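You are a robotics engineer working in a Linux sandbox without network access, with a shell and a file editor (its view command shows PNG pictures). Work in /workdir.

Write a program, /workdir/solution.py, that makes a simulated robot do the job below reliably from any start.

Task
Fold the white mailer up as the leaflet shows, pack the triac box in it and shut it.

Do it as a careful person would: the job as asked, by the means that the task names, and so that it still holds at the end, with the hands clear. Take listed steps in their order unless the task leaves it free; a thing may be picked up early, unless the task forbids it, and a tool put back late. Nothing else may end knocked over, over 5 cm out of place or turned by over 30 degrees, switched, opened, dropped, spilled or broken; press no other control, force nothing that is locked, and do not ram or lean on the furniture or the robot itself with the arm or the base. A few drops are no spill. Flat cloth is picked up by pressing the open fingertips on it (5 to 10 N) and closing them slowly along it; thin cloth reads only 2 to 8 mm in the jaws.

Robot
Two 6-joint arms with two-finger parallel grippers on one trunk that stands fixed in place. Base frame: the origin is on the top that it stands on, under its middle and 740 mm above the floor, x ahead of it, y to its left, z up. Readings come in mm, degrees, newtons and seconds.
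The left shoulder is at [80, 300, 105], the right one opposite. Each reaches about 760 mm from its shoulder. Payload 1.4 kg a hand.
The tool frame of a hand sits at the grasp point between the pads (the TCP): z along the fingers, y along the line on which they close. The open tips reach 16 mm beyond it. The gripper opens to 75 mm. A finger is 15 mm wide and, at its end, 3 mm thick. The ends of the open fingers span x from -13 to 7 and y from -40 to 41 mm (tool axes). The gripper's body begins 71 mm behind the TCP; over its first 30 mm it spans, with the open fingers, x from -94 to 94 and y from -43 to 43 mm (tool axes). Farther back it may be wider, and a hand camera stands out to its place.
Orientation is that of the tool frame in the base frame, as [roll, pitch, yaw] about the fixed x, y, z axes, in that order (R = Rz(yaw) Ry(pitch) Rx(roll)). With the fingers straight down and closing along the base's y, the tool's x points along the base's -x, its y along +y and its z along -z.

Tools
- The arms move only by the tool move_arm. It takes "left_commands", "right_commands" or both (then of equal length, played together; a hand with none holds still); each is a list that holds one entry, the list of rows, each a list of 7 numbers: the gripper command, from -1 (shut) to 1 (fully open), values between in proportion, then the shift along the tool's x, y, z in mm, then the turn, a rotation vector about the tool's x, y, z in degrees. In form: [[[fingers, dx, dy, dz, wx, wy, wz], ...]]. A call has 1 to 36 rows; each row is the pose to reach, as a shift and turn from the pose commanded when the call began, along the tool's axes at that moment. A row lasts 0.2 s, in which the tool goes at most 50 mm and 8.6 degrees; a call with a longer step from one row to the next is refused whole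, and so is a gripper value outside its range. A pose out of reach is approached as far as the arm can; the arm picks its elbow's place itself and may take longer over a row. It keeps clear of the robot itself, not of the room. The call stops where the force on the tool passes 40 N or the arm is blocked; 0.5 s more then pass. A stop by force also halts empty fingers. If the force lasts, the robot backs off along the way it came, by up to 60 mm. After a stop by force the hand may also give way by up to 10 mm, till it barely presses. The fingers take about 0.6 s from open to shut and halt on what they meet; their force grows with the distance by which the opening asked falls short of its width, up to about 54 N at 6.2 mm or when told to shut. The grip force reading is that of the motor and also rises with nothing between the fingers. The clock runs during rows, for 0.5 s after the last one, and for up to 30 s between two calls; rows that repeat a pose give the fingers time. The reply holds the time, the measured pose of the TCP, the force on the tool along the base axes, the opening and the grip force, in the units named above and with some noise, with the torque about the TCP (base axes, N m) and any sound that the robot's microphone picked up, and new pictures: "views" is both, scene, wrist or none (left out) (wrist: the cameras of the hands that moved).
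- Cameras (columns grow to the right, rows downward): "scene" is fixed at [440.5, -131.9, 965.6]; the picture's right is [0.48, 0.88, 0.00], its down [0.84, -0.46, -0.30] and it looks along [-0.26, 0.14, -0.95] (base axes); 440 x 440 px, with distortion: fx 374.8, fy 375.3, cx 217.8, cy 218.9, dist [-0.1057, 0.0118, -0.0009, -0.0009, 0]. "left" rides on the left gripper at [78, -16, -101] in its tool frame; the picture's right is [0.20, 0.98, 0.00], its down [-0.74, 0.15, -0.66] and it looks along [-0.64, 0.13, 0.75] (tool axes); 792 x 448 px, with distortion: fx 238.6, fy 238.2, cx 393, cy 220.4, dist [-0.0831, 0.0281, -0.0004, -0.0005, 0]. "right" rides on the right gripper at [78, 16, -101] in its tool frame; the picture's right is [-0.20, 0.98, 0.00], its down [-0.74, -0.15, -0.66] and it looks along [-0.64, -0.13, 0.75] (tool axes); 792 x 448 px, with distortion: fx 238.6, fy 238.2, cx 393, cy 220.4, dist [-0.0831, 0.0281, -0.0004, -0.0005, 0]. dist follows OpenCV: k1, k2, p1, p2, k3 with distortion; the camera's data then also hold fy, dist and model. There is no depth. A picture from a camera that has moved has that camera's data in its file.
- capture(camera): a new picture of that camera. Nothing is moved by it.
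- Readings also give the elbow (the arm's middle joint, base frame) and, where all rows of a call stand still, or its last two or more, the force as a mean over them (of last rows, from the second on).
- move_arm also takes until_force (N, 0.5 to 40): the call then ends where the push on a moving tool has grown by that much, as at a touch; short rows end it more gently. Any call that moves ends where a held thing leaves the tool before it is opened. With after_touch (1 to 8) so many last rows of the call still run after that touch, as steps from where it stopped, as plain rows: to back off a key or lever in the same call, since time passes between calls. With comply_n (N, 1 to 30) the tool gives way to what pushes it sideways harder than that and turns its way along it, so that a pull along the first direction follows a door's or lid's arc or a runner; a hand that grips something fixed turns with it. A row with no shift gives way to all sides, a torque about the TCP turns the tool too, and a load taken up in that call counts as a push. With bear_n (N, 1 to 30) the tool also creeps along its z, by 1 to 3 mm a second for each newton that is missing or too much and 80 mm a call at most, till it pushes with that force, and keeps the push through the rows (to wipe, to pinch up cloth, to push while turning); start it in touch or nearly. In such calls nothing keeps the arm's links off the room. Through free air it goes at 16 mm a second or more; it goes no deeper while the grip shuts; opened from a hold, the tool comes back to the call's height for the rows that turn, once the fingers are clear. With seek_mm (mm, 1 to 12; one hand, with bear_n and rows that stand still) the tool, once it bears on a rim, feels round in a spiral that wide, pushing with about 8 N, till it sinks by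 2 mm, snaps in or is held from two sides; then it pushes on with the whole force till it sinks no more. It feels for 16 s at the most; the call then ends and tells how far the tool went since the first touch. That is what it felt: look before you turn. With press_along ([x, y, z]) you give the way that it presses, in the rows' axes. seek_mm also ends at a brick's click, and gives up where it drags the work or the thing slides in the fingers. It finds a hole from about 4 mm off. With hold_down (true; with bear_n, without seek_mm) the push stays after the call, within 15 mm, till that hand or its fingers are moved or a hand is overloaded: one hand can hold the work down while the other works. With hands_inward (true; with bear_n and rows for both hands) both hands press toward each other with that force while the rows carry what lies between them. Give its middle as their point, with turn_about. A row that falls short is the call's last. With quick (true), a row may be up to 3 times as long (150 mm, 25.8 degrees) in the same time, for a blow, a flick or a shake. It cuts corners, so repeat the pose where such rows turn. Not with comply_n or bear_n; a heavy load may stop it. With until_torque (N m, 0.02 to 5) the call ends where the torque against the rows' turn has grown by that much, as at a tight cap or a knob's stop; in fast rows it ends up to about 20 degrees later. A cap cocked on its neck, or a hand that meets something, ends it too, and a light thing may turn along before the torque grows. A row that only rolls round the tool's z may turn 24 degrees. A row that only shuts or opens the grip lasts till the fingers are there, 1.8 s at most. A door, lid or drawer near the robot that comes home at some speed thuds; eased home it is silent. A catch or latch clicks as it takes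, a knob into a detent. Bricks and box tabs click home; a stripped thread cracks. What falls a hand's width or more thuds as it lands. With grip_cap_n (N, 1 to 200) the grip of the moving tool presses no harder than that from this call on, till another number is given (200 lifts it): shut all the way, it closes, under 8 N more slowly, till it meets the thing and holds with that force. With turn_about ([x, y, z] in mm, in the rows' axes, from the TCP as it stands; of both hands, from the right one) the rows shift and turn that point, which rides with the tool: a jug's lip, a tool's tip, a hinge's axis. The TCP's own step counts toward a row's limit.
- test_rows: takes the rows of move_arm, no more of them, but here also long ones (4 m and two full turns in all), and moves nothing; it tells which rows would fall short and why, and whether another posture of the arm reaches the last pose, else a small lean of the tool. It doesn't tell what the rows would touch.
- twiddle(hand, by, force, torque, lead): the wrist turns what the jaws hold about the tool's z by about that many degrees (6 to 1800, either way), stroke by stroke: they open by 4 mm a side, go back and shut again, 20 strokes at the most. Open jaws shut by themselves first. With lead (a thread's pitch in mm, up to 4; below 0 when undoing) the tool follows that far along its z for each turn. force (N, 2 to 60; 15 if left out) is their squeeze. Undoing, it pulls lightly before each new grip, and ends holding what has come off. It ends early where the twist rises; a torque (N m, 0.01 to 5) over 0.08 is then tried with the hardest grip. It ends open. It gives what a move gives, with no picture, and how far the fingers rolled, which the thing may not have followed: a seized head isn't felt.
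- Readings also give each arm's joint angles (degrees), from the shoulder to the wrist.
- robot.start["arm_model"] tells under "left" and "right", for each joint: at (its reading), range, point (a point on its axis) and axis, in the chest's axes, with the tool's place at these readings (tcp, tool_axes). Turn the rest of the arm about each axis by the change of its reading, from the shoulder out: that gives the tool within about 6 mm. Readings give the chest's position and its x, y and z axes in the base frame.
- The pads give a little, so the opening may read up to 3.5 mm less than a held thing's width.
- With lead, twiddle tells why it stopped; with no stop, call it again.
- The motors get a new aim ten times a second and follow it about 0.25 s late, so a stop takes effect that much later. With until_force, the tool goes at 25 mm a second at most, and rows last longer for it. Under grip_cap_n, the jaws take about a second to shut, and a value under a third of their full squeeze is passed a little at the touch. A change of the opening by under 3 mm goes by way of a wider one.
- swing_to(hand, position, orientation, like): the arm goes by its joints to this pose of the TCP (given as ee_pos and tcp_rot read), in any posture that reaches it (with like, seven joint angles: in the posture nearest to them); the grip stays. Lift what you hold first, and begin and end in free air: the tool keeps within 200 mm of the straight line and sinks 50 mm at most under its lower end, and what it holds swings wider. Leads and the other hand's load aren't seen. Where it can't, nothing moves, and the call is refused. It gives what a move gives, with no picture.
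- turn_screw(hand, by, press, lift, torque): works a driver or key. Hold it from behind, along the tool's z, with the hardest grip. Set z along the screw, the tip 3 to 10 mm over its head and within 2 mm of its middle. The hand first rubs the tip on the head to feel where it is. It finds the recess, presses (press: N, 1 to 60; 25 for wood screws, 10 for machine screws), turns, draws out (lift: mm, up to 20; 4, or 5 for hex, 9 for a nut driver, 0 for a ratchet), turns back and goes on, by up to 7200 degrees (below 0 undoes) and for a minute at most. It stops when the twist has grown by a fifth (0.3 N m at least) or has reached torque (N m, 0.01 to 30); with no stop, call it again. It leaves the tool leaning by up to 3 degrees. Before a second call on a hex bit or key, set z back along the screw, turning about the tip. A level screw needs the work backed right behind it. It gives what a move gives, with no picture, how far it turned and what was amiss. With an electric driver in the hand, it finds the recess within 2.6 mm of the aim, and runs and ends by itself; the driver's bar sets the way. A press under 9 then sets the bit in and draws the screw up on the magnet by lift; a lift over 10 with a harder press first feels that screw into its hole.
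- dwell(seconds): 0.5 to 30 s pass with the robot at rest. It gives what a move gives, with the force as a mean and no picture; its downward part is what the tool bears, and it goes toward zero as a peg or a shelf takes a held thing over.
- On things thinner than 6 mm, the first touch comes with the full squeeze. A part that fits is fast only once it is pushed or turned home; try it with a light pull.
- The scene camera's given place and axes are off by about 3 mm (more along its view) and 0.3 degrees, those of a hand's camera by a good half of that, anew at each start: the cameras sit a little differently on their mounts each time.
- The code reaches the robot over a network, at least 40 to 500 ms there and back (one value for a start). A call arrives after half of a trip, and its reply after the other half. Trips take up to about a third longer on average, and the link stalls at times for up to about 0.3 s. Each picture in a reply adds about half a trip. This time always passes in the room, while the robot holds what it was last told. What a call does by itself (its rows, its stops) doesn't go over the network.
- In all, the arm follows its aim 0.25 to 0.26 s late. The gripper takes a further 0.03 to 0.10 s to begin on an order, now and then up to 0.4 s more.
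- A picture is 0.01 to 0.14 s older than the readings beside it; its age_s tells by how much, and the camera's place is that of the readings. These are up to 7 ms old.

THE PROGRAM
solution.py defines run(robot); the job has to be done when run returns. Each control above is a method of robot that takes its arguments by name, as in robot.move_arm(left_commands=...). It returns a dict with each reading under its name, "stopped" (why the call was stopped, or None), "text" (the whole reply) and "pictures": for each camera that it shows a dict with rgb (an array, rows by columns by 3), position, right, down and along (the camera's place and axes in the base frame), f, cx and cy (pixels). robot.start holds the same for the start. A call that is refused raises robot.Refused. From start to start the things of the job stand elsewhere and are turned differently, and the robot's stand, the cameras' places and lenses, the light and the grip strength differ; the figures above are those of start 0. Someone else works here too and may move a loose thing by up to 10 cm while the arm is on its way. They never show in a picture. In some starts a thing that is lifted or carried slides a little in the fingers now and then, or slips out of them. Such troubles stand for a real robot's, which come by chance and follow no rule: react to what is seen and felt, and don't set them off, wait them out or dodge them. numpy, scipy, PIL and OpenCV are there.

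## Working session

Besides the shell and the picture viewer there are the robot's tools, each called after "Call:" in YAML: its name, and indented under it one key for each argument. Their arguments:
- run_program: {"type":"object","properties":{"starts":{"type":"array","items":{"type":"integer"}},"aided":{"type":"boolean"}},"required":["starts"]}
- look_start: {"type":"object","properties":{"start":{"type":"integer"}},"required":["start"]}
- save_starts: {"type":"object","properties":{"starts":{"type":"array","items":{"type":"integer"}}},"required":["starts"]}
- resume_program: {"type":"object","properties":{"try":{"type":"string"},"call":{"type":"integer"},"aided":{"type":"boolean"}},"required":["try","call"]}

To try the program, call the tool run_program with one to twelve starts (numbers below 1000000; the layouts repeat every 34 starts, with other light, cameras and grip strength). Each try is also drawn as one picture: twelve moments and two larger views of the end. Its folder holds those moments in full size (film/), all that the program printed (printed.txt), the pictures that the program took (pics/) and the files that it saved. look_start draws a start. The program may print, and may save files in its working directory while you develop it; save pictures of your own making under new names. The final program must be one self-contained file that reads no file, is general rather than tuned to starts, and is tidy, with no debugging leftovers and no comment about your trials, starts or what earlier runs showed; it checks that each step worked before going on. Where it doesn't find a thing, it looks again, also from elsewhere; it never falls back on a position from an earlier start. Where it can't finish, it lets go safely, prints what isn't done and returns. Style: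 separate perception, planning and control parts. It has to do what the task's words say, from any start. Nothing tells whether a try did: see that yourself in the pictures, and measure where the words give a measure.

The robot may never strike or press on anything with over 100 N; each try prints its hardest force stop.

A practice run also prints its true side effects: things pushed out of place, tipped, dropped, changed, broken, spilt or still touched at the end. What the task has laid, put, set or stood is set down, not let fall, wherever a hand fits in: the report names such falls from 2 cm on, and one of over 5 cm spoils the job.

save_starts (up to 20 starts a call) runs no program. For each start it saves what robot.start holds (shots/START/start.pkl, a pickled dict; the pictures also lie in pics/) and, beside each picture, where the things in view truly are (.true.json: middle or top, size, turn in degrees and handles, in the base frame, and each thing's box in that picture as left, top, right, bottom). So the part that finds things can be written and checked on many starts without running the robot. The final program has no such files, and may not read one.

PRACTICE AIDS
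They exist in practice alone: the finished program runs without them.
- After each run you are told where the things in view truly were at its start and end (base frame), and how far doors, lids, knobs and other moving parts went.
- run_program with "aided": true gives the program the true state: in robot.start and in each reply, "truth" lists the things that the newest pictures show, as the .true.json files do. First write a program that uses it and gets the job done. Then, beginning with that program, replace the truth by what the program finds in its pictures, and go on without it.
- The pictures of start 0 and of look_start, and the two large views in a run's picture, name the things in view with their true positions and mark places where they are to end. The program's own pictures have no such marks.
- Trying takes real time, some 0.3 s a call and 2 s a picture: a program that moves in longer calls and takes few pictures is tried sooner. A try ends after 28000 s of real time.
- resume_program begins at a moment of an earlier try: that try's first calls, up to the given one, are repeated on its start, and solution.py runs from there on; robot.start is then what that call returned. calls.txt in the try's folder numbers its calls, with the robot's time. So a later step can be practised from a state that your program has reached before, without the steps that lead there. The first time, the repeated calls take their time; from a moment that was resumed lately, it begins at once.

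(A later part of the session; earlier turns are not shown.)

View /workdir/v/m0.png

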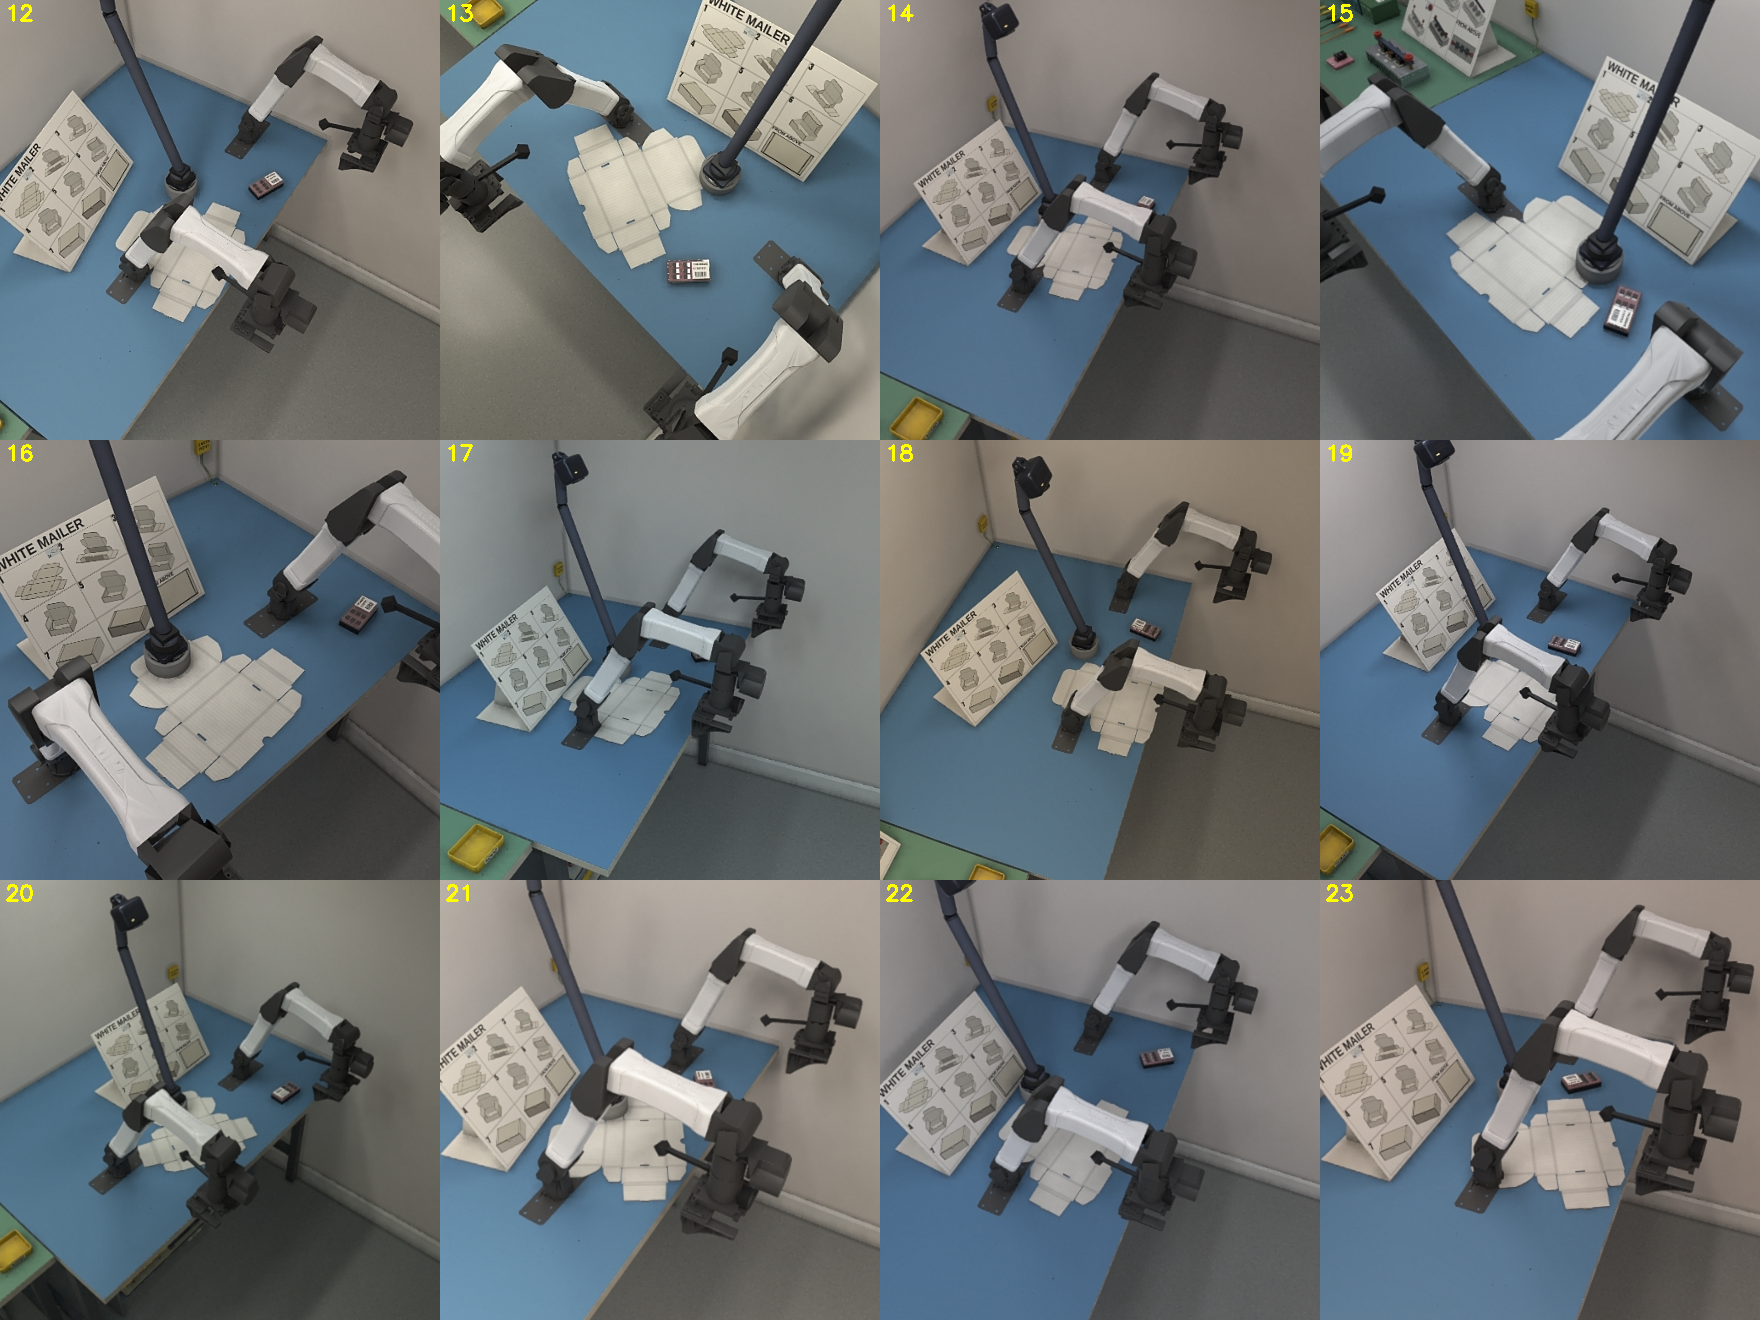

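View /workdir/v/m1.png

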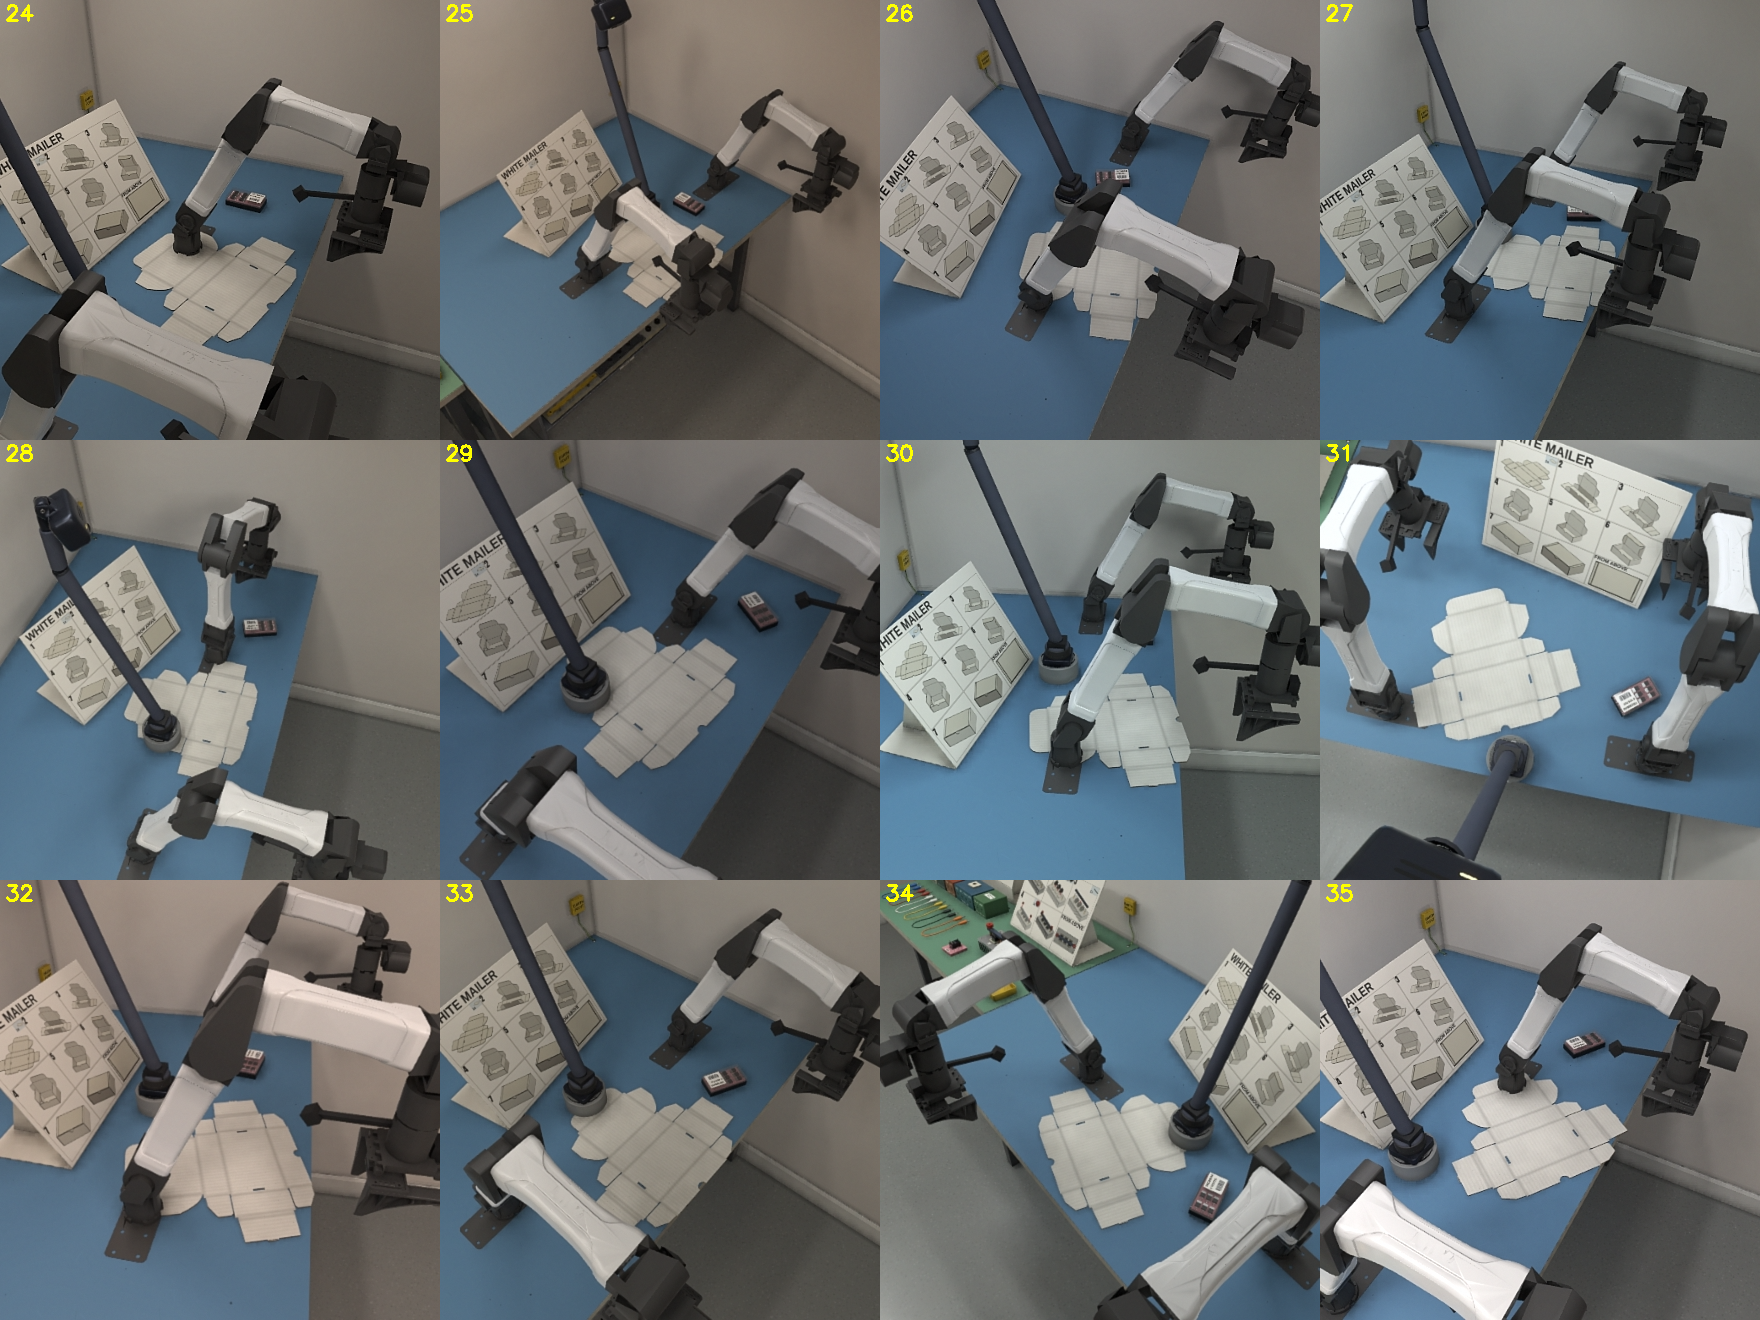

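```bash
cd /workdir; python3 -c "
import mujoco, scipy, cv2, numpy, PIL
print(mujoco.__version__, scipy.__version__, cv2.__version__, numpy.__version__, PIL.__version__)"
python3 - <<'E'
import json,numpy as np
np.set_printoptions(precision=1,suppress=True)
import collections
acc=collections.defaultdict(list)
for i in range(40):
    t=json.load(open(f'shots/{i}/pics/000_scene.true.json'))['things']
    m=[x for x in t if x['name']=='white mailer'][0]
    a=np.radians(m['yaw']); c=np.array(m['centre'])
    R=np.array([[np.cos(a),-np.sin(a),0],[np.sin(a),np.cos(a),0],[0,0,1]])
    for x in t:
        if 'pivot' in x:
            h=x.get('handles',[[np.nan]*3])[0]
            acc[x['name']].append(np.r_[R.T@(np.array(x['centre'])-c),R.T@(np.array(x['pivot'])-c),R.T@np.array(x['axis']),R.T@(np.array(h)-c),x['now'],x['shut_open']])
        if x['name']=='white mailer inside': acc[x['name']].append(R.T@(np.array(x['top'])-c))
for k,v in sorted(acc.items()):
    v=np.array(v); m=v.mean(0)
    print(f'{k:32s}',len(v),m[:3],m[3:6],m[6:9],m[9:12],m[12:], v.std(0).max() if not np.isnan(v).any() else '')
print([x for x in json.load(open('shots/31/pics/000_scene.true.json'))['things'] if x['name']=='leaflet'])
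E
```

```text
3.10.0 1.16.1 4.12.0 2.3.5 12.3.0
white mailer back wall           36 [ 0.1 75.6  0. ] [ 0.1 51.4  0. ] [1. 0. 0.] [nan nan nan] [ 0. 90.  0.] 
white mailer front wall          38 [  0.  -75.2   0. ] [  0.1 -51.7   0. ] [-1.  0.  0.] [nan nan nan] [ 0. 90.  0.] 
white mailer inside              38 [0.1 4.  1. ] [] [] [] [] 0.36413624626548613
white mailer left back ear       36 [-106.9   74.1    0. ] [-84.7  76.2   0. ] [0. 1. 0.] [-124.3   70.2    0. ] [ 0. 90.  0.] 0.762046911422099
white mailer left front ear      39 [-106.9  -74.2    0. ] [-84.9 -76.2   0. ] [0. 1. 0.] [-124.5  -70.2    0. ] [ 0. 90.  0.] 0.8439085028266957
white mailer left inner wall     37 [-166.4    0.     0. ] [-143.1    0.     0. ] [0. 1. 0.] [-182.2    0.1    0. ] [ 0. 90.  0.] 1.0817897027271164
white mailer left lid wing       27 [-93.8 150.8   0. ] [-76.7 148.    0. ] [0. 1. 0.] [-107.7  162.     0. ] [ 0. 90.  0.] 1.0184878938774864
white mailer left outer wall     40 [-112.4    0.1    0. ] [-88.1  -0.1   0. ] [0. 1. 0.] [nan nan nan] [ 0. 90.  0.] 
white mailer left wall top       40 [-139.9   -0.     0. ] [-136.2    0.1    0. ] [0. 1. 0.] [nan nan nan] [ 0. 90.  0.] 
white mailer lid                 21 [  0.  149.4   0. ] [ 0.1 99.6  0. ] [1. 0. 0.] [nan nan nan] [ 0. 90.  0.] 
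white mailer right back ear      24 [107.3  74.    0. ] [85.1 76.2  0. ] [-0. -1.  0.] [124.5  70.    0. ] [ 0. 90.  0.] 0.8722271073507244
white mailer right front ear     34 [107.1 -74.2   0. ] [ 85.  -76.4   0. ] [-0. -1.  0.] [124.4 -70.4   0. ] [ 0. 90.  0.] 0.9107298830416684
white mailer right inner wall    34 [166.4  -0.2   0. ] [143.3  -0.2   0. ] [-0. -1.  0.] [182.3  -0.2   0. ] [ 0. 90.  0.] 1.0731234536847805
white mailer right lid wing      16 [ 94.1 150.8   0. ] [ 76.8 148.    0. ] [ 0. -1.  0.] [108.  162.1   0. ] [ 0. 90.  0.] 0.7851113326293446
white mailer right outer wall    34 [112.5  -0.1   0. ] [88.3 -0.1  0. ] [-0. -1.  0.] [nan nan nan] [ 0. 90.  0.] 
white mailer right wall top      31 [140.   -0.2   0. ] [136.3  -0.2   0. ] [-0. -1.  0.] [nan nan nan] [ 0. 90.  0.] 
white mailer tuck flap           4 [ -0.3 219.3   0. ] [ -0.5 198.9   0. ] [1. 0. 0.] [ -0.5 232.    0. ] [ 0. 90.  0.] 1.245994670975005
[{'name': 'leaflet', 'centre': [546.0, -41.0, 133.0], 'size': [420.0, 193.0, 265.0], 'yaw': -104.0, 'tilt': 0, 'foot_top_z': [0.0, 265.0], 'box': [162, -12, 375, 169]}]
```

```bash
cd /workdir; mkdir -p dev; cat > dev/kin.py <<'E'
import numpy as np, pickle
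from scipy.spatial.transform import Rotation as Rot
np.set_printoptions(precision=2,suppress=True,linewidth=160)
s=pickle.load(open('/workdir/shots/0/start.pkl','rb'))
for side in ('left','right'):
    m=s['arm_model'][side]
    P=np.array(m['point']);A=np.array(m['axis']);q=np.array(m['at'])
    # undo to zero config
    T=np.eye(4);T[:3,:3]=np.array(m['tool_axes']).T;T[:3,3]=m['tcp']
    def rot(a,p,ang):
        M=np.eye(4)
        if np.linalg.norm(a)<0.5: return M
        M[:3,:3]=Rot.from_rotvec(a/np.linalg.norm(a)*np.radians(ang)).as_matrix();M[:3,3]=p-M[:3,:3]@p;return M
    q0=np.array([0,0,0,90,0,90,0])
    M=np.eye(4)
    for i in range(7):
        print(side,i,(M@np.r_[P[i],1])[:3],M[:3,:3]@A[i])
        M=M@rot(A[i],P[i],q0[i]-q[i])
    print(M@T)
E
python3 dev/kin.py
cat > solution.py <<'E'
import os, sys, time, numpy as np
from scipy.spatial.transform import Rotation as Rot
def run(robot):
    print(os.getcwd(), os.listdir('.'), os.path.exists('/workdir/dev/kin.py'), sys.version)
    print([a for a in dir(robot) if not a.startswith('_')])
    def R_of(x,z):
        z=np.array(z,float);z/=np.linalg.norm(z);x=np.array(x,float);x-=z*(x@z);x/=np.linalg.norm(x)
        return np.c_[x,np.cross(z,x),z]
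    def swing(hand,p,R):
        try:
            r=robot.swing_to(hand=hand,position=list(map(float,p)),orientation=list(map(float,Rot.from_matrix(R).as_euler('xyz',degrees=True))))
            print(r['text'])
        except robot.Refused as e: print('refused',e)
    swing('left',[330,30,200],R_of([0,0,1],[1,-0.3,0.25]))
    r=robot.capture(camera='left'); print(r['text'])
    swing('left',[400,-10,170],R_of([0,0,1],[1,-0.3,0.3]))
    r=robot.capture(camera='left')
    r=robot.capture(camera='scene')
    swing('left',[250,90,130],R_of([-1,0,0],[0.2,0,-1]))
    r=robot.capture(camera='left')
    r=robot.move_arm(left_commands=[[[-1,0,0,0,0,0,0]]*4],views='both'); print(r['text'])
    print(r.keys())
    print(robot.test_rows(left_commands=[[[-1,0,0,500,0,0,0]]]))
E
```

```text
left 0 [ 60.  300.  -40.9] [ 0.  0. -1.]
left 1 [ 80.   299.94  -0.  ] [0. 1. 0.]
left 2 [ 80.   299.94  -0.  ] [0. 0. 0.]
left 3 [ 80.02 299.97 264.02] [ 0.  1. -0.]
left 4 [325.03 299.97 324.05] [ 0.  1. -0.]
left 5 [399.06 299.94 363.53] [ 0. -0.  1.]
left 6 [434.33 299.96 324.04] [-1. -0.  0.]
[[ -0.    -0.     1.   565.37]
 [ -0.     1.     0.   299.95]
 [ -1.     0.    -0.   280.  ]
 [  0.     0.     0.     1.  ]]
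right 0 [  60.  -300.   -40.9] [0. 0. 1.]
right 1 [  80.   -299.93   -0.  ] [0. 1. 0.]
right 2 [  80.   -299.93   -0.  ] [0. 0. 0.]
right 3 [  79.92 -300.01  264.04] [0. 1. 0.]
right 4 [ 324.92 -299.98  324.06] [ 0.  1. -0.]
right 5 [ 398.87 -300.03  363.59] [ 0. -0. -1.]
right 6 [ 434.18 -300.03  324.12] [1. 0. 0.]
[[   0.     -0.      1.    565.22]
 [  -0.      1.      0.   -299.99]
 [  -1.     -0.      0.    280.11]
 [   0.      0.      0.      1.  ]]
```

Call:
run_program:
  starts: [31]
  aided: true

```text
start 31: the program ran to its end; ended at 5 s after 9 calls; force stops 0; side effects: none; picture: runs/003_start31/film.png
truly, at the start (base frame, mm): white mailer middle [150.0, 70.0, 2.0], turned -64.0 degrees; triac box middle [190.0, -247.0, 14.0], turned 129.0 degrees; white mailer inside top [154.0, 71.0, 3.0], turned -64.0 degrees; white mailer tuck flap middle [348.0, 165.0, 2.0], turned to 0.0 degrees (shut 90.0, open 0.0); white mailer left lid wing middle [245.0, 220.0, 2.0], turned to 0.0 degrees (shut 90.0, open 0.0); white mailer lid middle [285.0, 135.0, 2.0], turned to -0.0 degrees (shut 90.0, open 0.0); white mailer left back ear middle [170.0, 198.0, 2.0], turned to 0.0 degrees (shut 90.0, open 0.0); white mailer right lid wing middle [327.0, 51.0, 2.0], turned to 0.0 degrees (shut 90.0, open 0.0); white mailer back wall middle [218.0, 103.0, 2.0], turned to -0.0 degrees (shut 90.0, open 0.0); leaflet middle [546.0, -41.0, 133.0], turned -104.0 degrees; white mailer right inner wall middle [223.0, -80.0, 2.0], turned to 0.0 degrees (shut 90.0, open 0.0); white mailer right wall top middle [211.0, -56.0, 2.0], turned to 0.0 degrees (shut 90.0, open 0.0); white mailer right back ear middle [264.0, 6.0, 2.0], turned to 0.0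 degrees (shut 90.0, open 0.0); white mailer left outer wall middle [101.0, 171.0, 2.0], turned to -0.0 degrees (shut 90.0, open 0.0); white mailer left wall top middle [89.0, 195.0, 2.0], turned to -0.0 degrees (shut 90.0, open 0.0); white mailer left inner wall middle [77.0, 219.0, 2.0], turned to 0.0 degrees (shut 90.0, open 0.0)
truly, at the end (base frame, mm): white mailer middle [150.0, 70.0, 2.0], turned -64.0 degrees; triac box middle [190.0, -247.0, 14.0], turned 129.0 degrees; white mailer inside top [154.0, 71.0, 3.0], turned -64.0 degrees; white mailer back wall middle [218.0, 103.0, 2.0], turned to -0.0 degrees (shut 90.0, open 0.0); white mailer lid middle [285.0, 135.0, 2.0], turned to -0.0 degrees (shut 90.0, open 0.0); white mailer right back ear middle [264.0, 6.0, 2.0], turned to 0.0 degrees (shut 90.0, open 0.0); white mailer right lid wing middle [327.0, 51.0, 2.0], turned to 0.0 degrees (shut 90.0, open 0.0); white mailer right outer wall middle [199.0, -32.0, 2.0], turned to -0.0 degrees (shut 90.0, open 0.0); white mailer tuck flap middle [348.0, 165.0, 2.0], turned to 0.0 degrees (shut 90.0, open 0.0); white mailer right wall top middle [211.0, -56.0, 2.0], turned to 0.0 degrees (shut 90.0, open 0.0); white mailer left back ear middle [170.0, 198.0, 2.0], turned to 0.0 degrees (shut 90.0, open 0.0); white mailer left lid wing middle [245.0, 220.0, 2.0], turned to 0.0 degrees (shut 90.0, open 0.0); white mailer right inner wall middle [223.0, -80.0, 2.0], turned to 0.0 degrees (shut 90.0, open 0.0); white mailer front wall middle [82.0, 37.0, 2.0], turned to 0.0 degrees (shut 90.0, open 0.0); white mailer left outer wall middle [101.0, 171.0, 2.0], turned to -0.0 degrees (shut 90.0, open 0.0); white mailer right front ear middle [130.0, -59.0,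 2.0], turned to -0.0 degrees (shut 90.0, open 0.0)
truly, parts that move: white mailer tuck flap turns from 90 (shut) to 0 (open) degrees: 0 at the start, 0 to 0 on the way, 0 at the end; white mailer left lid wing turns from 90 (shut) to 0 (open) degrees: 0 at the start, 0 to 0 on the way, 0 at the end; white mailer lid turns from 90 (shut) to 0 (open) degrees: -0 at the start, -0 to -0 on the way, -0 at the end; white mailer left back ear turns from 90 (shut) to 0 (open) degrees: 0 at the start, 0 to 0 on the way, 0 at the end; white mailer right lid wing turns from 90 (shut) to 0 (open) degrees: 0 at the start, 0 to 0 on the way, 0 at the end; white mailer back wall turns from 90 (shut) to 0 (open) degrees: -0 at the start, -0 to -0 on the way, -0 at the end; white mailer right inner wall turns from 90 (shut) to 0 (open) degrees: 0 at the start, 0 to 0 on the way, 0 at the end; white mailer right wall top turns from 90 (shut) to 0 (open) degrees: 0 at the start, 0 to 0 on the way, 0 at the end
], 'now': -0.0, 'shut_open': [90.0, 0.0]}, {'name': 'white mailer lid', 'centre': [285.0, 135.0, 2.0], 'moves': 'turns', 'axis': [0.44, -0.9, 0.0], 'pivot': [240.0, 113.0, 2.0], 'now': -0.0, 'shut_open': [90.0, 0.0]}, {'name': 'white mailer right back ear', 'centre': [264.0, 6.0, 2.0], 'handles': [[268.0, -12.0, 2.0]], 'moves': 'turns', 'axis': [-0.9, -0.44, 0.0], 'pivot': [256.0, 26.0, 2.0], 'now': 0.0, 'shut_open': [90.0, 0.0]}, {'name': 'white mailer right lid wing', 'centre': [327.0, 51.0, 2.0], 'handles': [[343.0, 43.0, 2.0]], 'moves': 'turns', 'axis': [-0.9, -0.44, 0.0], 'pivot': [317.0, 65.0, 2.0], 'now': 0.0, 'shut_open': [90.0, 0.0]}, {'name': 'white mailer right outer wall', 'centre': [199.0, -32.0, 2.0], 'moves': 'turns', 'axis': [-0.9, -0.44, 0.0], 'pivot': [189.0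, -10.0, 2.0], 'now': -0.0, 'shut_open': [90.0, 0.0]}, {'name': 'white mailer tuck flap', 'centre': [348.0, 165.0, 2.0], 'handles': [[359.0, 171.0, 2.0]], 'moves': 'turns', 'axis': [0.44, -0.9, 0.0], 'pivot': [329.0, 157.0, 2.0], 'now': 0.0, 'shut_open': [90.0, 0.0]}, {'name': 'white mailer right wall top', 'centre': [211.0, -56.0, 2.0], 'moves': 'turns', 'axis': [-0.9, -0.44, 0.0], 'pivot': [210.0, -53.0, 2.0], 'now': 0.0, 'shut_open': [90.0, 0.0]}, {'name': 'white mailer left back ear', 'centre': [170.0, 198.0, 2.0], 'handles': [[159.0, 212.0, 2.0]], 'moves': 'turns', 'axis': [0.9, 0.44, 0.0], 'pivot': [182.0, 179.0, 2.0], 'now': 0.0, 'shut_open': [90.0, 0.0]}, {'name': 'white mailer left lid wing', 'centre': [245.0, 220.0, 2.0], 'handles': [[248.0, 237.0, 2.0]], 'moves': 'turns', 'axis': [0.9, 0.44, 0.0], 'pivot': [249.0, 203.0, 2.0], 'now': 0.0, 'shut_open': [90.0, 0.0]}, {'name': 'white mailer right inner wall', 'centre': [223.0, -80.0, 2.0], 'handles': [[230.0, -94.0, 2.0]], 'moves': 'turns', 'axis': [-0.9, -0.44, 0.0], 'pivot': [213.0, -59.0, 2.0], 'now': 0.0, 'shut_open': [90.0, 0.0]}, {'name': 'white mailer front wall', 'centre': [82.0, 37.0, 2.0], 'moves': 'turns', 'axis': [-0.44, 0.9, 0.0], 'pivot': [104.0, 47.0, 2.0], 'now': 0.0, 'shut_open': [90.0, 0.0]}, {'name': 'white mailer left outer wall', 'centre': [101.0, 171.0, 2.0], 'moves': 'turns', 'axis': [0.9, 0.44, 0.0], 'pivot': [112.0, 149.0, 2.0], 'now': -0.0, 'shut_open': [90.0, 0.0]}, {'name': 'white mailer right front ear', 'centre': [130.0, -59.0, 2.0], 'handles': [[141.0, -73.0, 2.0]], 'moves': 'turns', 'axis': [-0.9, -0.44, 0.0], 'pivot': [119.0, -40.0, 2.0], 'now': -0.0, 'shut_open': [90.0, 0.0]}], 'pictures': {}}
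```

```bash
cd /workdir; ls -R runs/003_start31; cat runs/003_start31/calls.txt; cut -c1-400 runs/003_start31/printed.txt | head -150
```

```text
runs/003_start31:
calls.txt
film
film.png
pics
printed.txt
solution.py

runs/003_start31/film:
00_0s.png
01_0s.png
02_1s.png
03_1s.png
04_1s.png
05_1s.png
06_5s.png
07_5s.png
08_5s.png
09_5s.png
10_5s.png
11_5s.png

runs/003_start31/pics:
000_left.json
000_left.png
000_right.json
000_right.png
000_scene.json
000_scene.png
002_left.json
002_left.png
004_left.json
004_left.png
005_scene.json
005_scene.png
007_left.json
007_left.png
008_left.json
008_left.png
008_scene.json
008_scene.png
1 0.3 s capture
2 0.8 s capture
3 1.1 s capture
4 2.6 s swing_to
5 2.7 s capture
6 4.9 s move_arm
7 5.3 s test_rows
/workdir/runs/003_start31 ['.link', 'solution.py', 'printed.txt', 'pics'] True 3.13.15 (main, Aug  5 2026, 12:25:43) [GCC 15.3.0]
['Refused', 'start']
refused it found no way there; nothing moved
taken
refused it found no way there; nothing moved
clock: 2.6
left_ee_pos: [251.8, 87.0, 129.2]
left_tcp_rot: [-179.6, 11.2, -179.9]
left_force: [0.8, 0.4, -0.2]
left_torque: [-0.02, 0.04, -0.03]
left_grip_width: 74.9
left_grasp_force: 0.0
left_joint angles: [46.2, 2.3, 0.0, 100.2, 69.4, 97.8, 45.7]
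left_elbow: [81.4, 278.7, 371.1]
right_ee_pos: [397.6, -296.2, 120.4]
right_tcp_rot: [179.6, -1.7, -180.0]
right_force: [0.2, 0.4, 0.7]
right_torque: [0.03, -0.02, 0.01]
right_grip_width: 74.9
right_grasp_force: 0.1
right_joint angles: [0.4, 26.4, 0.0, 73.4, 82.0, 89.5, 0.4]
right_elbow: [197.2, -297.5, 341.0]
chest position: [0.0, 0.1, 105.0]
chest axes: [[1.0, 0.0, 0.0], [0.0, 1.0, 0.0], [0.0, 0.0, 1.0]]
clock: 4.9
left_ee_pos: [250.4, 88.9, 129.6]
left_tcp_rot: [-179.9, 11.2, 180.0]
left_force: [-0.4, -0.2, 0.1]
left_mean force: [0.62, -0.42, 0.37]
left_torque: [0.01, -0.02, 0.01]
left_grip_width: 0.1
left_grasp_force: 44.8
left_joint angles: [46.3, 2.0, 0.0, 100.5, 69.7, 98.0, 45.8]
left_elbow: [81.0, 283.2, 370.0]
right_ee_pos: [397.6, -296.3, 120.4]
right_tcp_rot: [179.6, -1.7, -180.0]
right_force: [0.4, -0.2, 0.5]
right_mean force: [-0.06, -0.15, -0.09]
right_torque: [0.0, 0.03, 0.0]
right_grip_width: 74.9
right_grasp_force: 0.1
right_joint angles: [0.4, 26.4, 0.0, 73.4, 82.0, 89.5, 0.4]
right_elbow: [197.2, -297.5, 341.0]
left joints allow a turn about the tool's z of: [170.0, -70.0]
chest position: [0.0, 0.1, 105.0]
chest axes: [[1.0, 0.0, 0.0], [0.0, 1.0, 0.0], [0.0, 0.0, 1.0]]
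dict_keys(['stopped', 'text', 'clock', 'left_ee_pos', 'left_tcp_rot', 'left_force', 'left_mean force', 'left_torque', 'left_grip_width', 'left_grasp_force', 'left_joint angles', 'left_elbow', 'right_ee_pos', 'right_tcp_rot', 'right_force', 'right_mean force', 'right_torque', 'right_grip_width', 'right_grasp_force', 'right_joint angles', 'right_elbow', "left joints allow a turn about the tool's z o
{'stopped': None, 'text': 'every row is in reach', 'every row is in reach': '', 'truth': [{'name': 'white mailer', 'centre': [150.0, 70.0, 2.0], 'size': [176.0, 103.0, 3.0], 'yaw': -64.0, 'tilt': 0, 'foot_top_z': [0.0, 3.0]}, {'name': 'triac box', 'centre': [190.0, -247.0, 14.0], 'size': [100.0, 52.0, 28.0], 'yaw': 129.0, 'tilt': 0, 'foot_top_z': [0.0, 28.0]}, {'name': 'white mailer inside', 'top'
```

View /workdir/runs/003_start31/film.png

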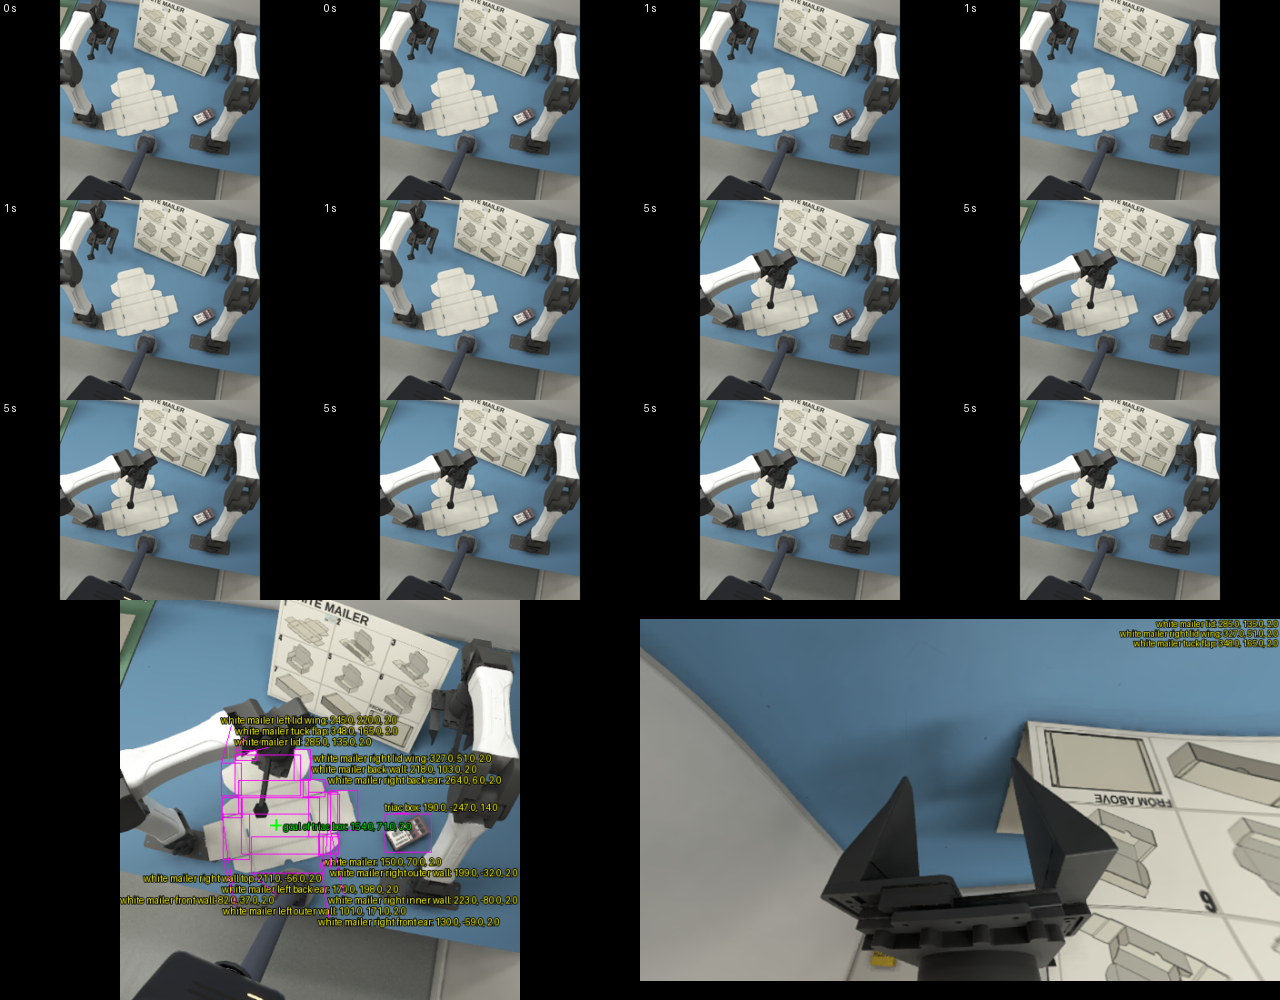

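```bash
cd /workdir; cat > dev/base.py <<'E'
import numpy as np, cv2
from scipy.spatial.transform import Rotation as Rot
np.set_printoptions(precision=1,suppress=True,linewidth=170)
def unit(v):
    v=np.asarray(v,float); return v/np.linalg.norm(v)
def pose(R,p):
    T=np.eye(4);T[:3,:3]=R;T[:3,3]=p;return T
def inv(T):
    return pose(T[:3,:3].T,-T[:3,:3].T@T[:3,3])
def rotv(v): return Rot.from_rotvec(np.asarray(v,float),degrees=True).as_matrix()
def R_of(x,z):
    z=unit(z);x=np.array(x,float);x=unit(x-z*(x@z))
    return np.c_[x,np.cross(z,x),z]
def turn(a,p,deg):
    R=rotv(np.asarray(a,float)*deg);p=np.asarray(p,float);return pose(R,p-R@p)
PTS=np.array([[60,0,64],[80,0,105],[80,0,369],[325,0,429],[399,0,429],[434,0,429.]])
Q0=np.array([0,0,90,0,90,0.])
LO=np.array([-148,-88,2,-88,2,-118.]);HI=np.array([173,118,175,88,178,118.])
def chain(side):
    s=1 if side=='left' else -1
    return PTS+[0,300*s,0],np.array([[0,0,-s],[0,1,0],[0,1,0],[0,1,0],[0,0,s],[-s,0,0.]]),pose([[0,0,1],[0,1,0],[-1,0,0]],[565.3,300*s,385])
def fk(side,q,links=False):
    P,A,T=chain(side);M=np.eye(4);L=[]
    for p,a,d in zip(P,A,np.asarray(q)-Q0):
        M=M@turn(a,p,d);L.append(M)
    return (M@T,L) if links else M@T
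def ik(side,T):
    s=1 if side=='left' else -1
    R=T[:3,:3];w=T[:3,3]-166.3*R[:,2]-44*R[:,0]-[60,300*s,105]
    yaw=np.arctan2(w[1],w[0]);c,sn=np.cos(yaw),np.sin(yaw)
    Rl=np.array([[c,sn,0],[-sn,c,0],[0,0,1]])@R
    z=Rl[:,2];side_a=np.arcsin(np.clip(z[1],-1,1));pitch=np.arctan2(-z[2],z[0])
    if pitch<-np.pi/2: pitch+=2*np.pi
    B=rotv([0,np.degrees(pitch),0])@rotv([0,0,np.degrees(side_a)])
    y=B.T@Rl[:,1];roll=np.arctan2(y[2],y[1])
    u=np.hypot(w[0],w[1])-20-74*np.cos(pitch);h=w[2]+74*np.sin(pitch)
    l1,l2=264,np.hypot(245,60);d=np.hypot(u,h)
    ce=(d*d-l1*l1-l2*l2)/(2*l1*l2)
    if abs(ce)>1: return np.full(6,np.nan)
    e=np.arccos(ce);q2=np.arctan2(u,h)-np.arctan2(l2*np.sin(e),l1+l2*np.cos(e))
    q3=e+np.arctan2(60,245)
    q4=pitch-(q2+q3-np.pi/2)
    return np.degrees([-s*yaw,q2,q3,q4,np.pi/2+s*side_a,-s*roll])
def margin(side,T):
    q=ik(side,T)
    return -999 if np.isnan(q).any() else min((q-LO).min(),(HI-q).min())
def read(r,h):
    return pose(Rot.from_euler('xyz',r[h+'_tcp_rot'],degrees=True).as_matrix(),r[h+'_ee_pos'])
def swing(robot,h,T):
    q=ik(h,T)
    return robot.swing_to(hand=h,position=[float(v) for v in T[:3,3]],orientation=[float(v) for v in Rot.from_matrix(T[:3,:3]).as_euler('xyz',degrees=True)])
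CAM={'left':pose(np.array([[0.20,0.98,0],[-0.74,0.15,-0.66],[-0.64,0.13,0.75]]).T,[78,-16,-101]),
     'right':pose(np.array([[-0.20,0.98,0],[-0.74,-0.15,-0.66],[-0.64,-0.13,0.75]]).T,[78,16,-101])}
for k in CAM: CAM[k][:3,:3]=Rot.from_matrix(CAM[k][:3,:3]).as_matrix()
if __name__=='__main__':
    import pickle
    s=pickle.load(open('/workdir/shots/0/start.pkl','rb'))
    for h in ('left','right'):
        print(ik(h,read(s,h)),s[h+'_joint angles'])
        q=np.array([30,10,100,40,70,50.]);print(ik(h,fk(h,q)))
    print(fk('left',[46.3, 2.0,100.5, 69.7, 98.0, 45.8]))
E
python3 dev/base.py
cat > solution.py <<'E'
import sys; sys.path.insert(0,'/workdir/dev')
from base import *
def run(robot):
    def go(h,T):
        print(h,ik(h,T))
        try: r=swing(robot,h,T); print(r[h+'_ee_pos'])
        except robot.Refused as e: print('refused',e)
    def camlook(h,c,target,down):
        z=unit(np.array(target,float)-c); y=np.array(down,float); y=unit(y-z*(y@z)); 
        return pose(np.c_[np.cross(y,z),y,z],c)@inv(CAM[h])
    robot.move_arm(left_commands=[[[-1,0,0,0,0,0,0]]*3],right_commands=[[[-1,0,0,0,0,0,0]]*3])
    go('left',camlook('left',[330,30,240],[546,-30,240],[0,0,1])); robot.capture(camera='left')
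    go('left',camlook('left',[390,70,200],[546,30,200],[0,0,1])); robot.capture(camera='left')
    go('left',camlook('left',[380,-50,200],[546,-90,200],[0,0,1])); robot.capture(camera='left')
    go('left',camlook('left',[400,20,270],[560,-20,280],[0,0,1])); robot.capture(camera='left')
    go('left',camlook('left',[170,90,260],[260,90,0],[1,0,0])); robot.capture(camera='left')
    go('left',camlook('left',[280,130,200],[330,130,0],[1,0,0])); robot.capture(camera='left')
    # gripper portraits
    go('left',pose(R_of([0,1,0],[0,-0.5,-1]),[280,100,150])); 
    for yaw in (0,45,90):
        go('right',pose(rotv([0,0,yaw])@R_of([-1,0,0],[0,0,-1]),[290,-60,170])); robot.capture(camera='left')
E
```

```text
[ 0.4 25.7 75.5 79.5 89.8  0.4] [0.4, 25.7, 0.0, 75.6, 79.5, 89.8, 0.4]
[ 30.  10. 100.  40.  70.  50.]
[ 0.4 26.7 71.7 83.6 89.6  0.4] [0.4, 26.7, 0.0, 71.7, 83.7, 89.6, 0.3]
[ 30.  10. 100.  40.  70.  50.]
[[ -1.   -0.    0.2 250.4]
 [ -0.    1.   -0.   89.1]
 [ -0.2  -0.   -1.  129.4]
 [  0.    0.    0.    1. ]]
```

Call:
run_program:
  starts: [31]

```text
start 31: the program ran to its end; ended at 11 s after 20 calls; force stops 0; side effects: none; picture: runs/004_start31/film.png
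truly, at the start (base frame, mm): white mailer middle [150.0, 70.0, 2.0], turned -64.0 degrees; triac box middle [190.0, -247.0, 14.0], turned 129.0 degrees; white mailer inside top [154.0, 71.0, 3.0], turned -64.0 degrees; white mailer tuck flap middle [348.0, 165.0, 2.0], turned to 0.0 degrees (shut 90.0, open 0.0); white mailer left lid wing middle [245.0, 220.0, 2.0], turned to 0.0 degrees (shut 90.0, open 0.0); white mailer lid middle [285.0, 135.0, 2.0], turned to -0.0 degrees (shut 90.0, open 0.0); white mailer left back ear middle [170.0, 198.0, 2.0], turned to 0.0 degrees (shut 90.0, open 0.0); white mailer right lid wing middle [327.0, 51.0, 2.0], turned to 0.0 degrees (shut 90.0, open 0.0); white mailer back wall middle [218.0, 103.0, 2.0], turned to -0.0 degrees (shut 90.0, open 0.0); leaflet middle [546.0, -41.0, 133.0], turned -104.0 degrees; white mailer right inner wall middle [223.0, -80.0, 2.0], turned to 0.0 degrees (shut 90.0, open 0.0); white mailer right wall top middle [211.0, -56.0, 2.0], turned to 0.0 degrees (shut 90.0, open 0.0); white mailer right back ear middle [264.0, 6.0, 2.0], turned to 0.0 degrees (shut 90.0, open 0.0); white mailer left outer wall middle [101.0, 171.0, 2.0], turned to -0.0 degrees (shut 90.0, open 0.0); white mailer left wall top middle [89.0, 195.0, 2.0], turned to -0.0 degrees (shut 90.0, open 0.0); white mailer left inner wall middle [77.0, 219.0, 2.0], turned to 0.0 degrees (shut 90.0, open 0.0)
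truly, at the end (base frame, mm): white mailer middle [150.0, 70.0, 2.0], turned -64.0 degrees; triac box middle [190.0, -247.0, 14.0], turned 129.0 degrees; white mailer inside top [154.0, 71.0, 3.0], turned -64.0 degrees; white mailer lid middle [285.0, 135.0, 2.0], turned to -0.0 degrees (shut 90.0, open 0.0); white mailer back wall middle [218.0, 103.0, 2.0], turned to -0.0 degrees (shut 90.0, open 0.0); white mailer right lid wing middle [327.0, 51.0, 2.0], turned to 0.0 degrees (shut 90.0, open 0.0); white mailer right back ear middle [264.0, 6.0, 2.0], turned to 0.0 degrees (shut 90.0, open 0.0); white mailer tuck flap middle [348.0, 165.0, 2.0], turned to 0.0 degrees (shut 90.0, open 0.0); white mailer left lid wing middle [245.0, 220.0, 2.0], turned to 0.0 degrees (shut 90.0, open 0.0); white mailer right outer wall middle [199.0, -32.0, 2.0], turned to -0.0 degrees (shut 90.0, open 0.0); white mailer left back ear middle [170.0, 198.0, 2.0], turned to 0.0 degrees (shut 90.0, open 0.0); white mailer right wall top middle [211.0, -56.0, 2.0], turned to 0.0 degrees (shut 90.0, open 0.0); white mailer right inner wall middle [223.0, -80.0, 2.0], turned to 0.0 degrees (shut 90.0, open 0.0); white mailer left outer wall middle [101.0, 171.0, 2.0], turned to -0.0 degrees (shut 90.0, open 0.0); white mailer front wall middle [82.0, 37.0, 2.0], turned to 0.0 degrees (shut 90.0, open 0.0); white mailer right front ear middle [130.0, -59.0, 2.0], turned to -0.0 degrees (shut 90.0, open 0.0)
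truly, parts that move: white mailer tuck flap turns from 90 (shut) to 0 (open) degrees: 0 at the start, 0 to 0 on the way, 0 at the end; white mailer left lid wing turns from 90 (shut) to 0 (open) degrees: 0 at the start, 0 to 0 on the way, 0 at the end; white mailer lid turns from 90 (shut) to 0 (open) degrees: -0 at the start, -0 to -0 on the way, -0 at the end; white mailer left back ear turns from 90 (shut) to 0 (open) degrees: 0 at the start, 0 to 0 on the way, 0 at the end; white mailer right lid wing turns from 90 (shut) to 0 (open) degrees: 0 at the start, 0 to 0 on the way, 0 at the end; white mailer back wall turns from 90 (shut) to 0 (open) degrees: -0 at the start, -0 to -0 on the way, -0 at the end; white mailer right inner wall turns from 90 (shut) to 0 (open) degrees: 0 at the start, 0 to 0 on the way, 0 at the end; white mailer right wall top turns from 90 (shut) to 0 (open) degrees: 0 at the start, 0 to 0 on the way, 0 at the end
left [ 43.9  22.6  63.   49.2 111.    8. ]
[452.6, -9.4, 229.0]
left [ 34.5  25.   69.2  38.6 105.    2. ]
[514.6, 38.4, 197.2]
left [nan nan nan nan nan nan]
[502.2, -76.7, 187.3]
left [nan nan nan nan nan nan]
refused it found no way there; nothing moved
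left [41.4 17.7 88.6 90.6 75.7 27.7]
refused it found no way there; nothing moved
left [26.5 38.2 75.4 91.  78.3 12.4]
refused it found no way there; nothing moved
left [ 36.9  -3.8 102.8  64.3  69.  -50. ]
[283.4, 97.0, 145.8]
right [41.2 22.1 67.7 90.2 90.  41.2]
refused it found no way there; nothing moved
right [46.1 25.4 63.  91.6 90.   1.1]
refused it found no way there; nothing moved
right [ 51.   22.4  67.3  90.3  90.  -39. ]
refused it found no way there; nothing moved
```

```bash
cd /workdir; ls runs/004_start31/pics; python3 -c "
import cv2,glob,numpy as np
f=sorted(glob.glob('runs/004_start31/pics/*_left.png'))[1:]
ims=[cv2.imread(x)[::-1,::-1] for x in f]
cv2.imwrite('v/a.png',np.vstack([np.hstack(ims[0:2]),np.hstack(ims[2:4]),np.hstack([ims[4],ims[-1]])]))
"
```

```text
000_left.json
000_left.png
000_right.json
000_right.png
000_scene.json
000_scene.png
003_left.json
003_left.png
005_left.json
005_left.png
008_left.json
008_left.png
010_left.json
010_left.png
012_left.json
012_left.png
014_left.json
014_left.png
017_left.json
017_left.png
019_left.json
019_left.png
021_left.json
021_left.png
```

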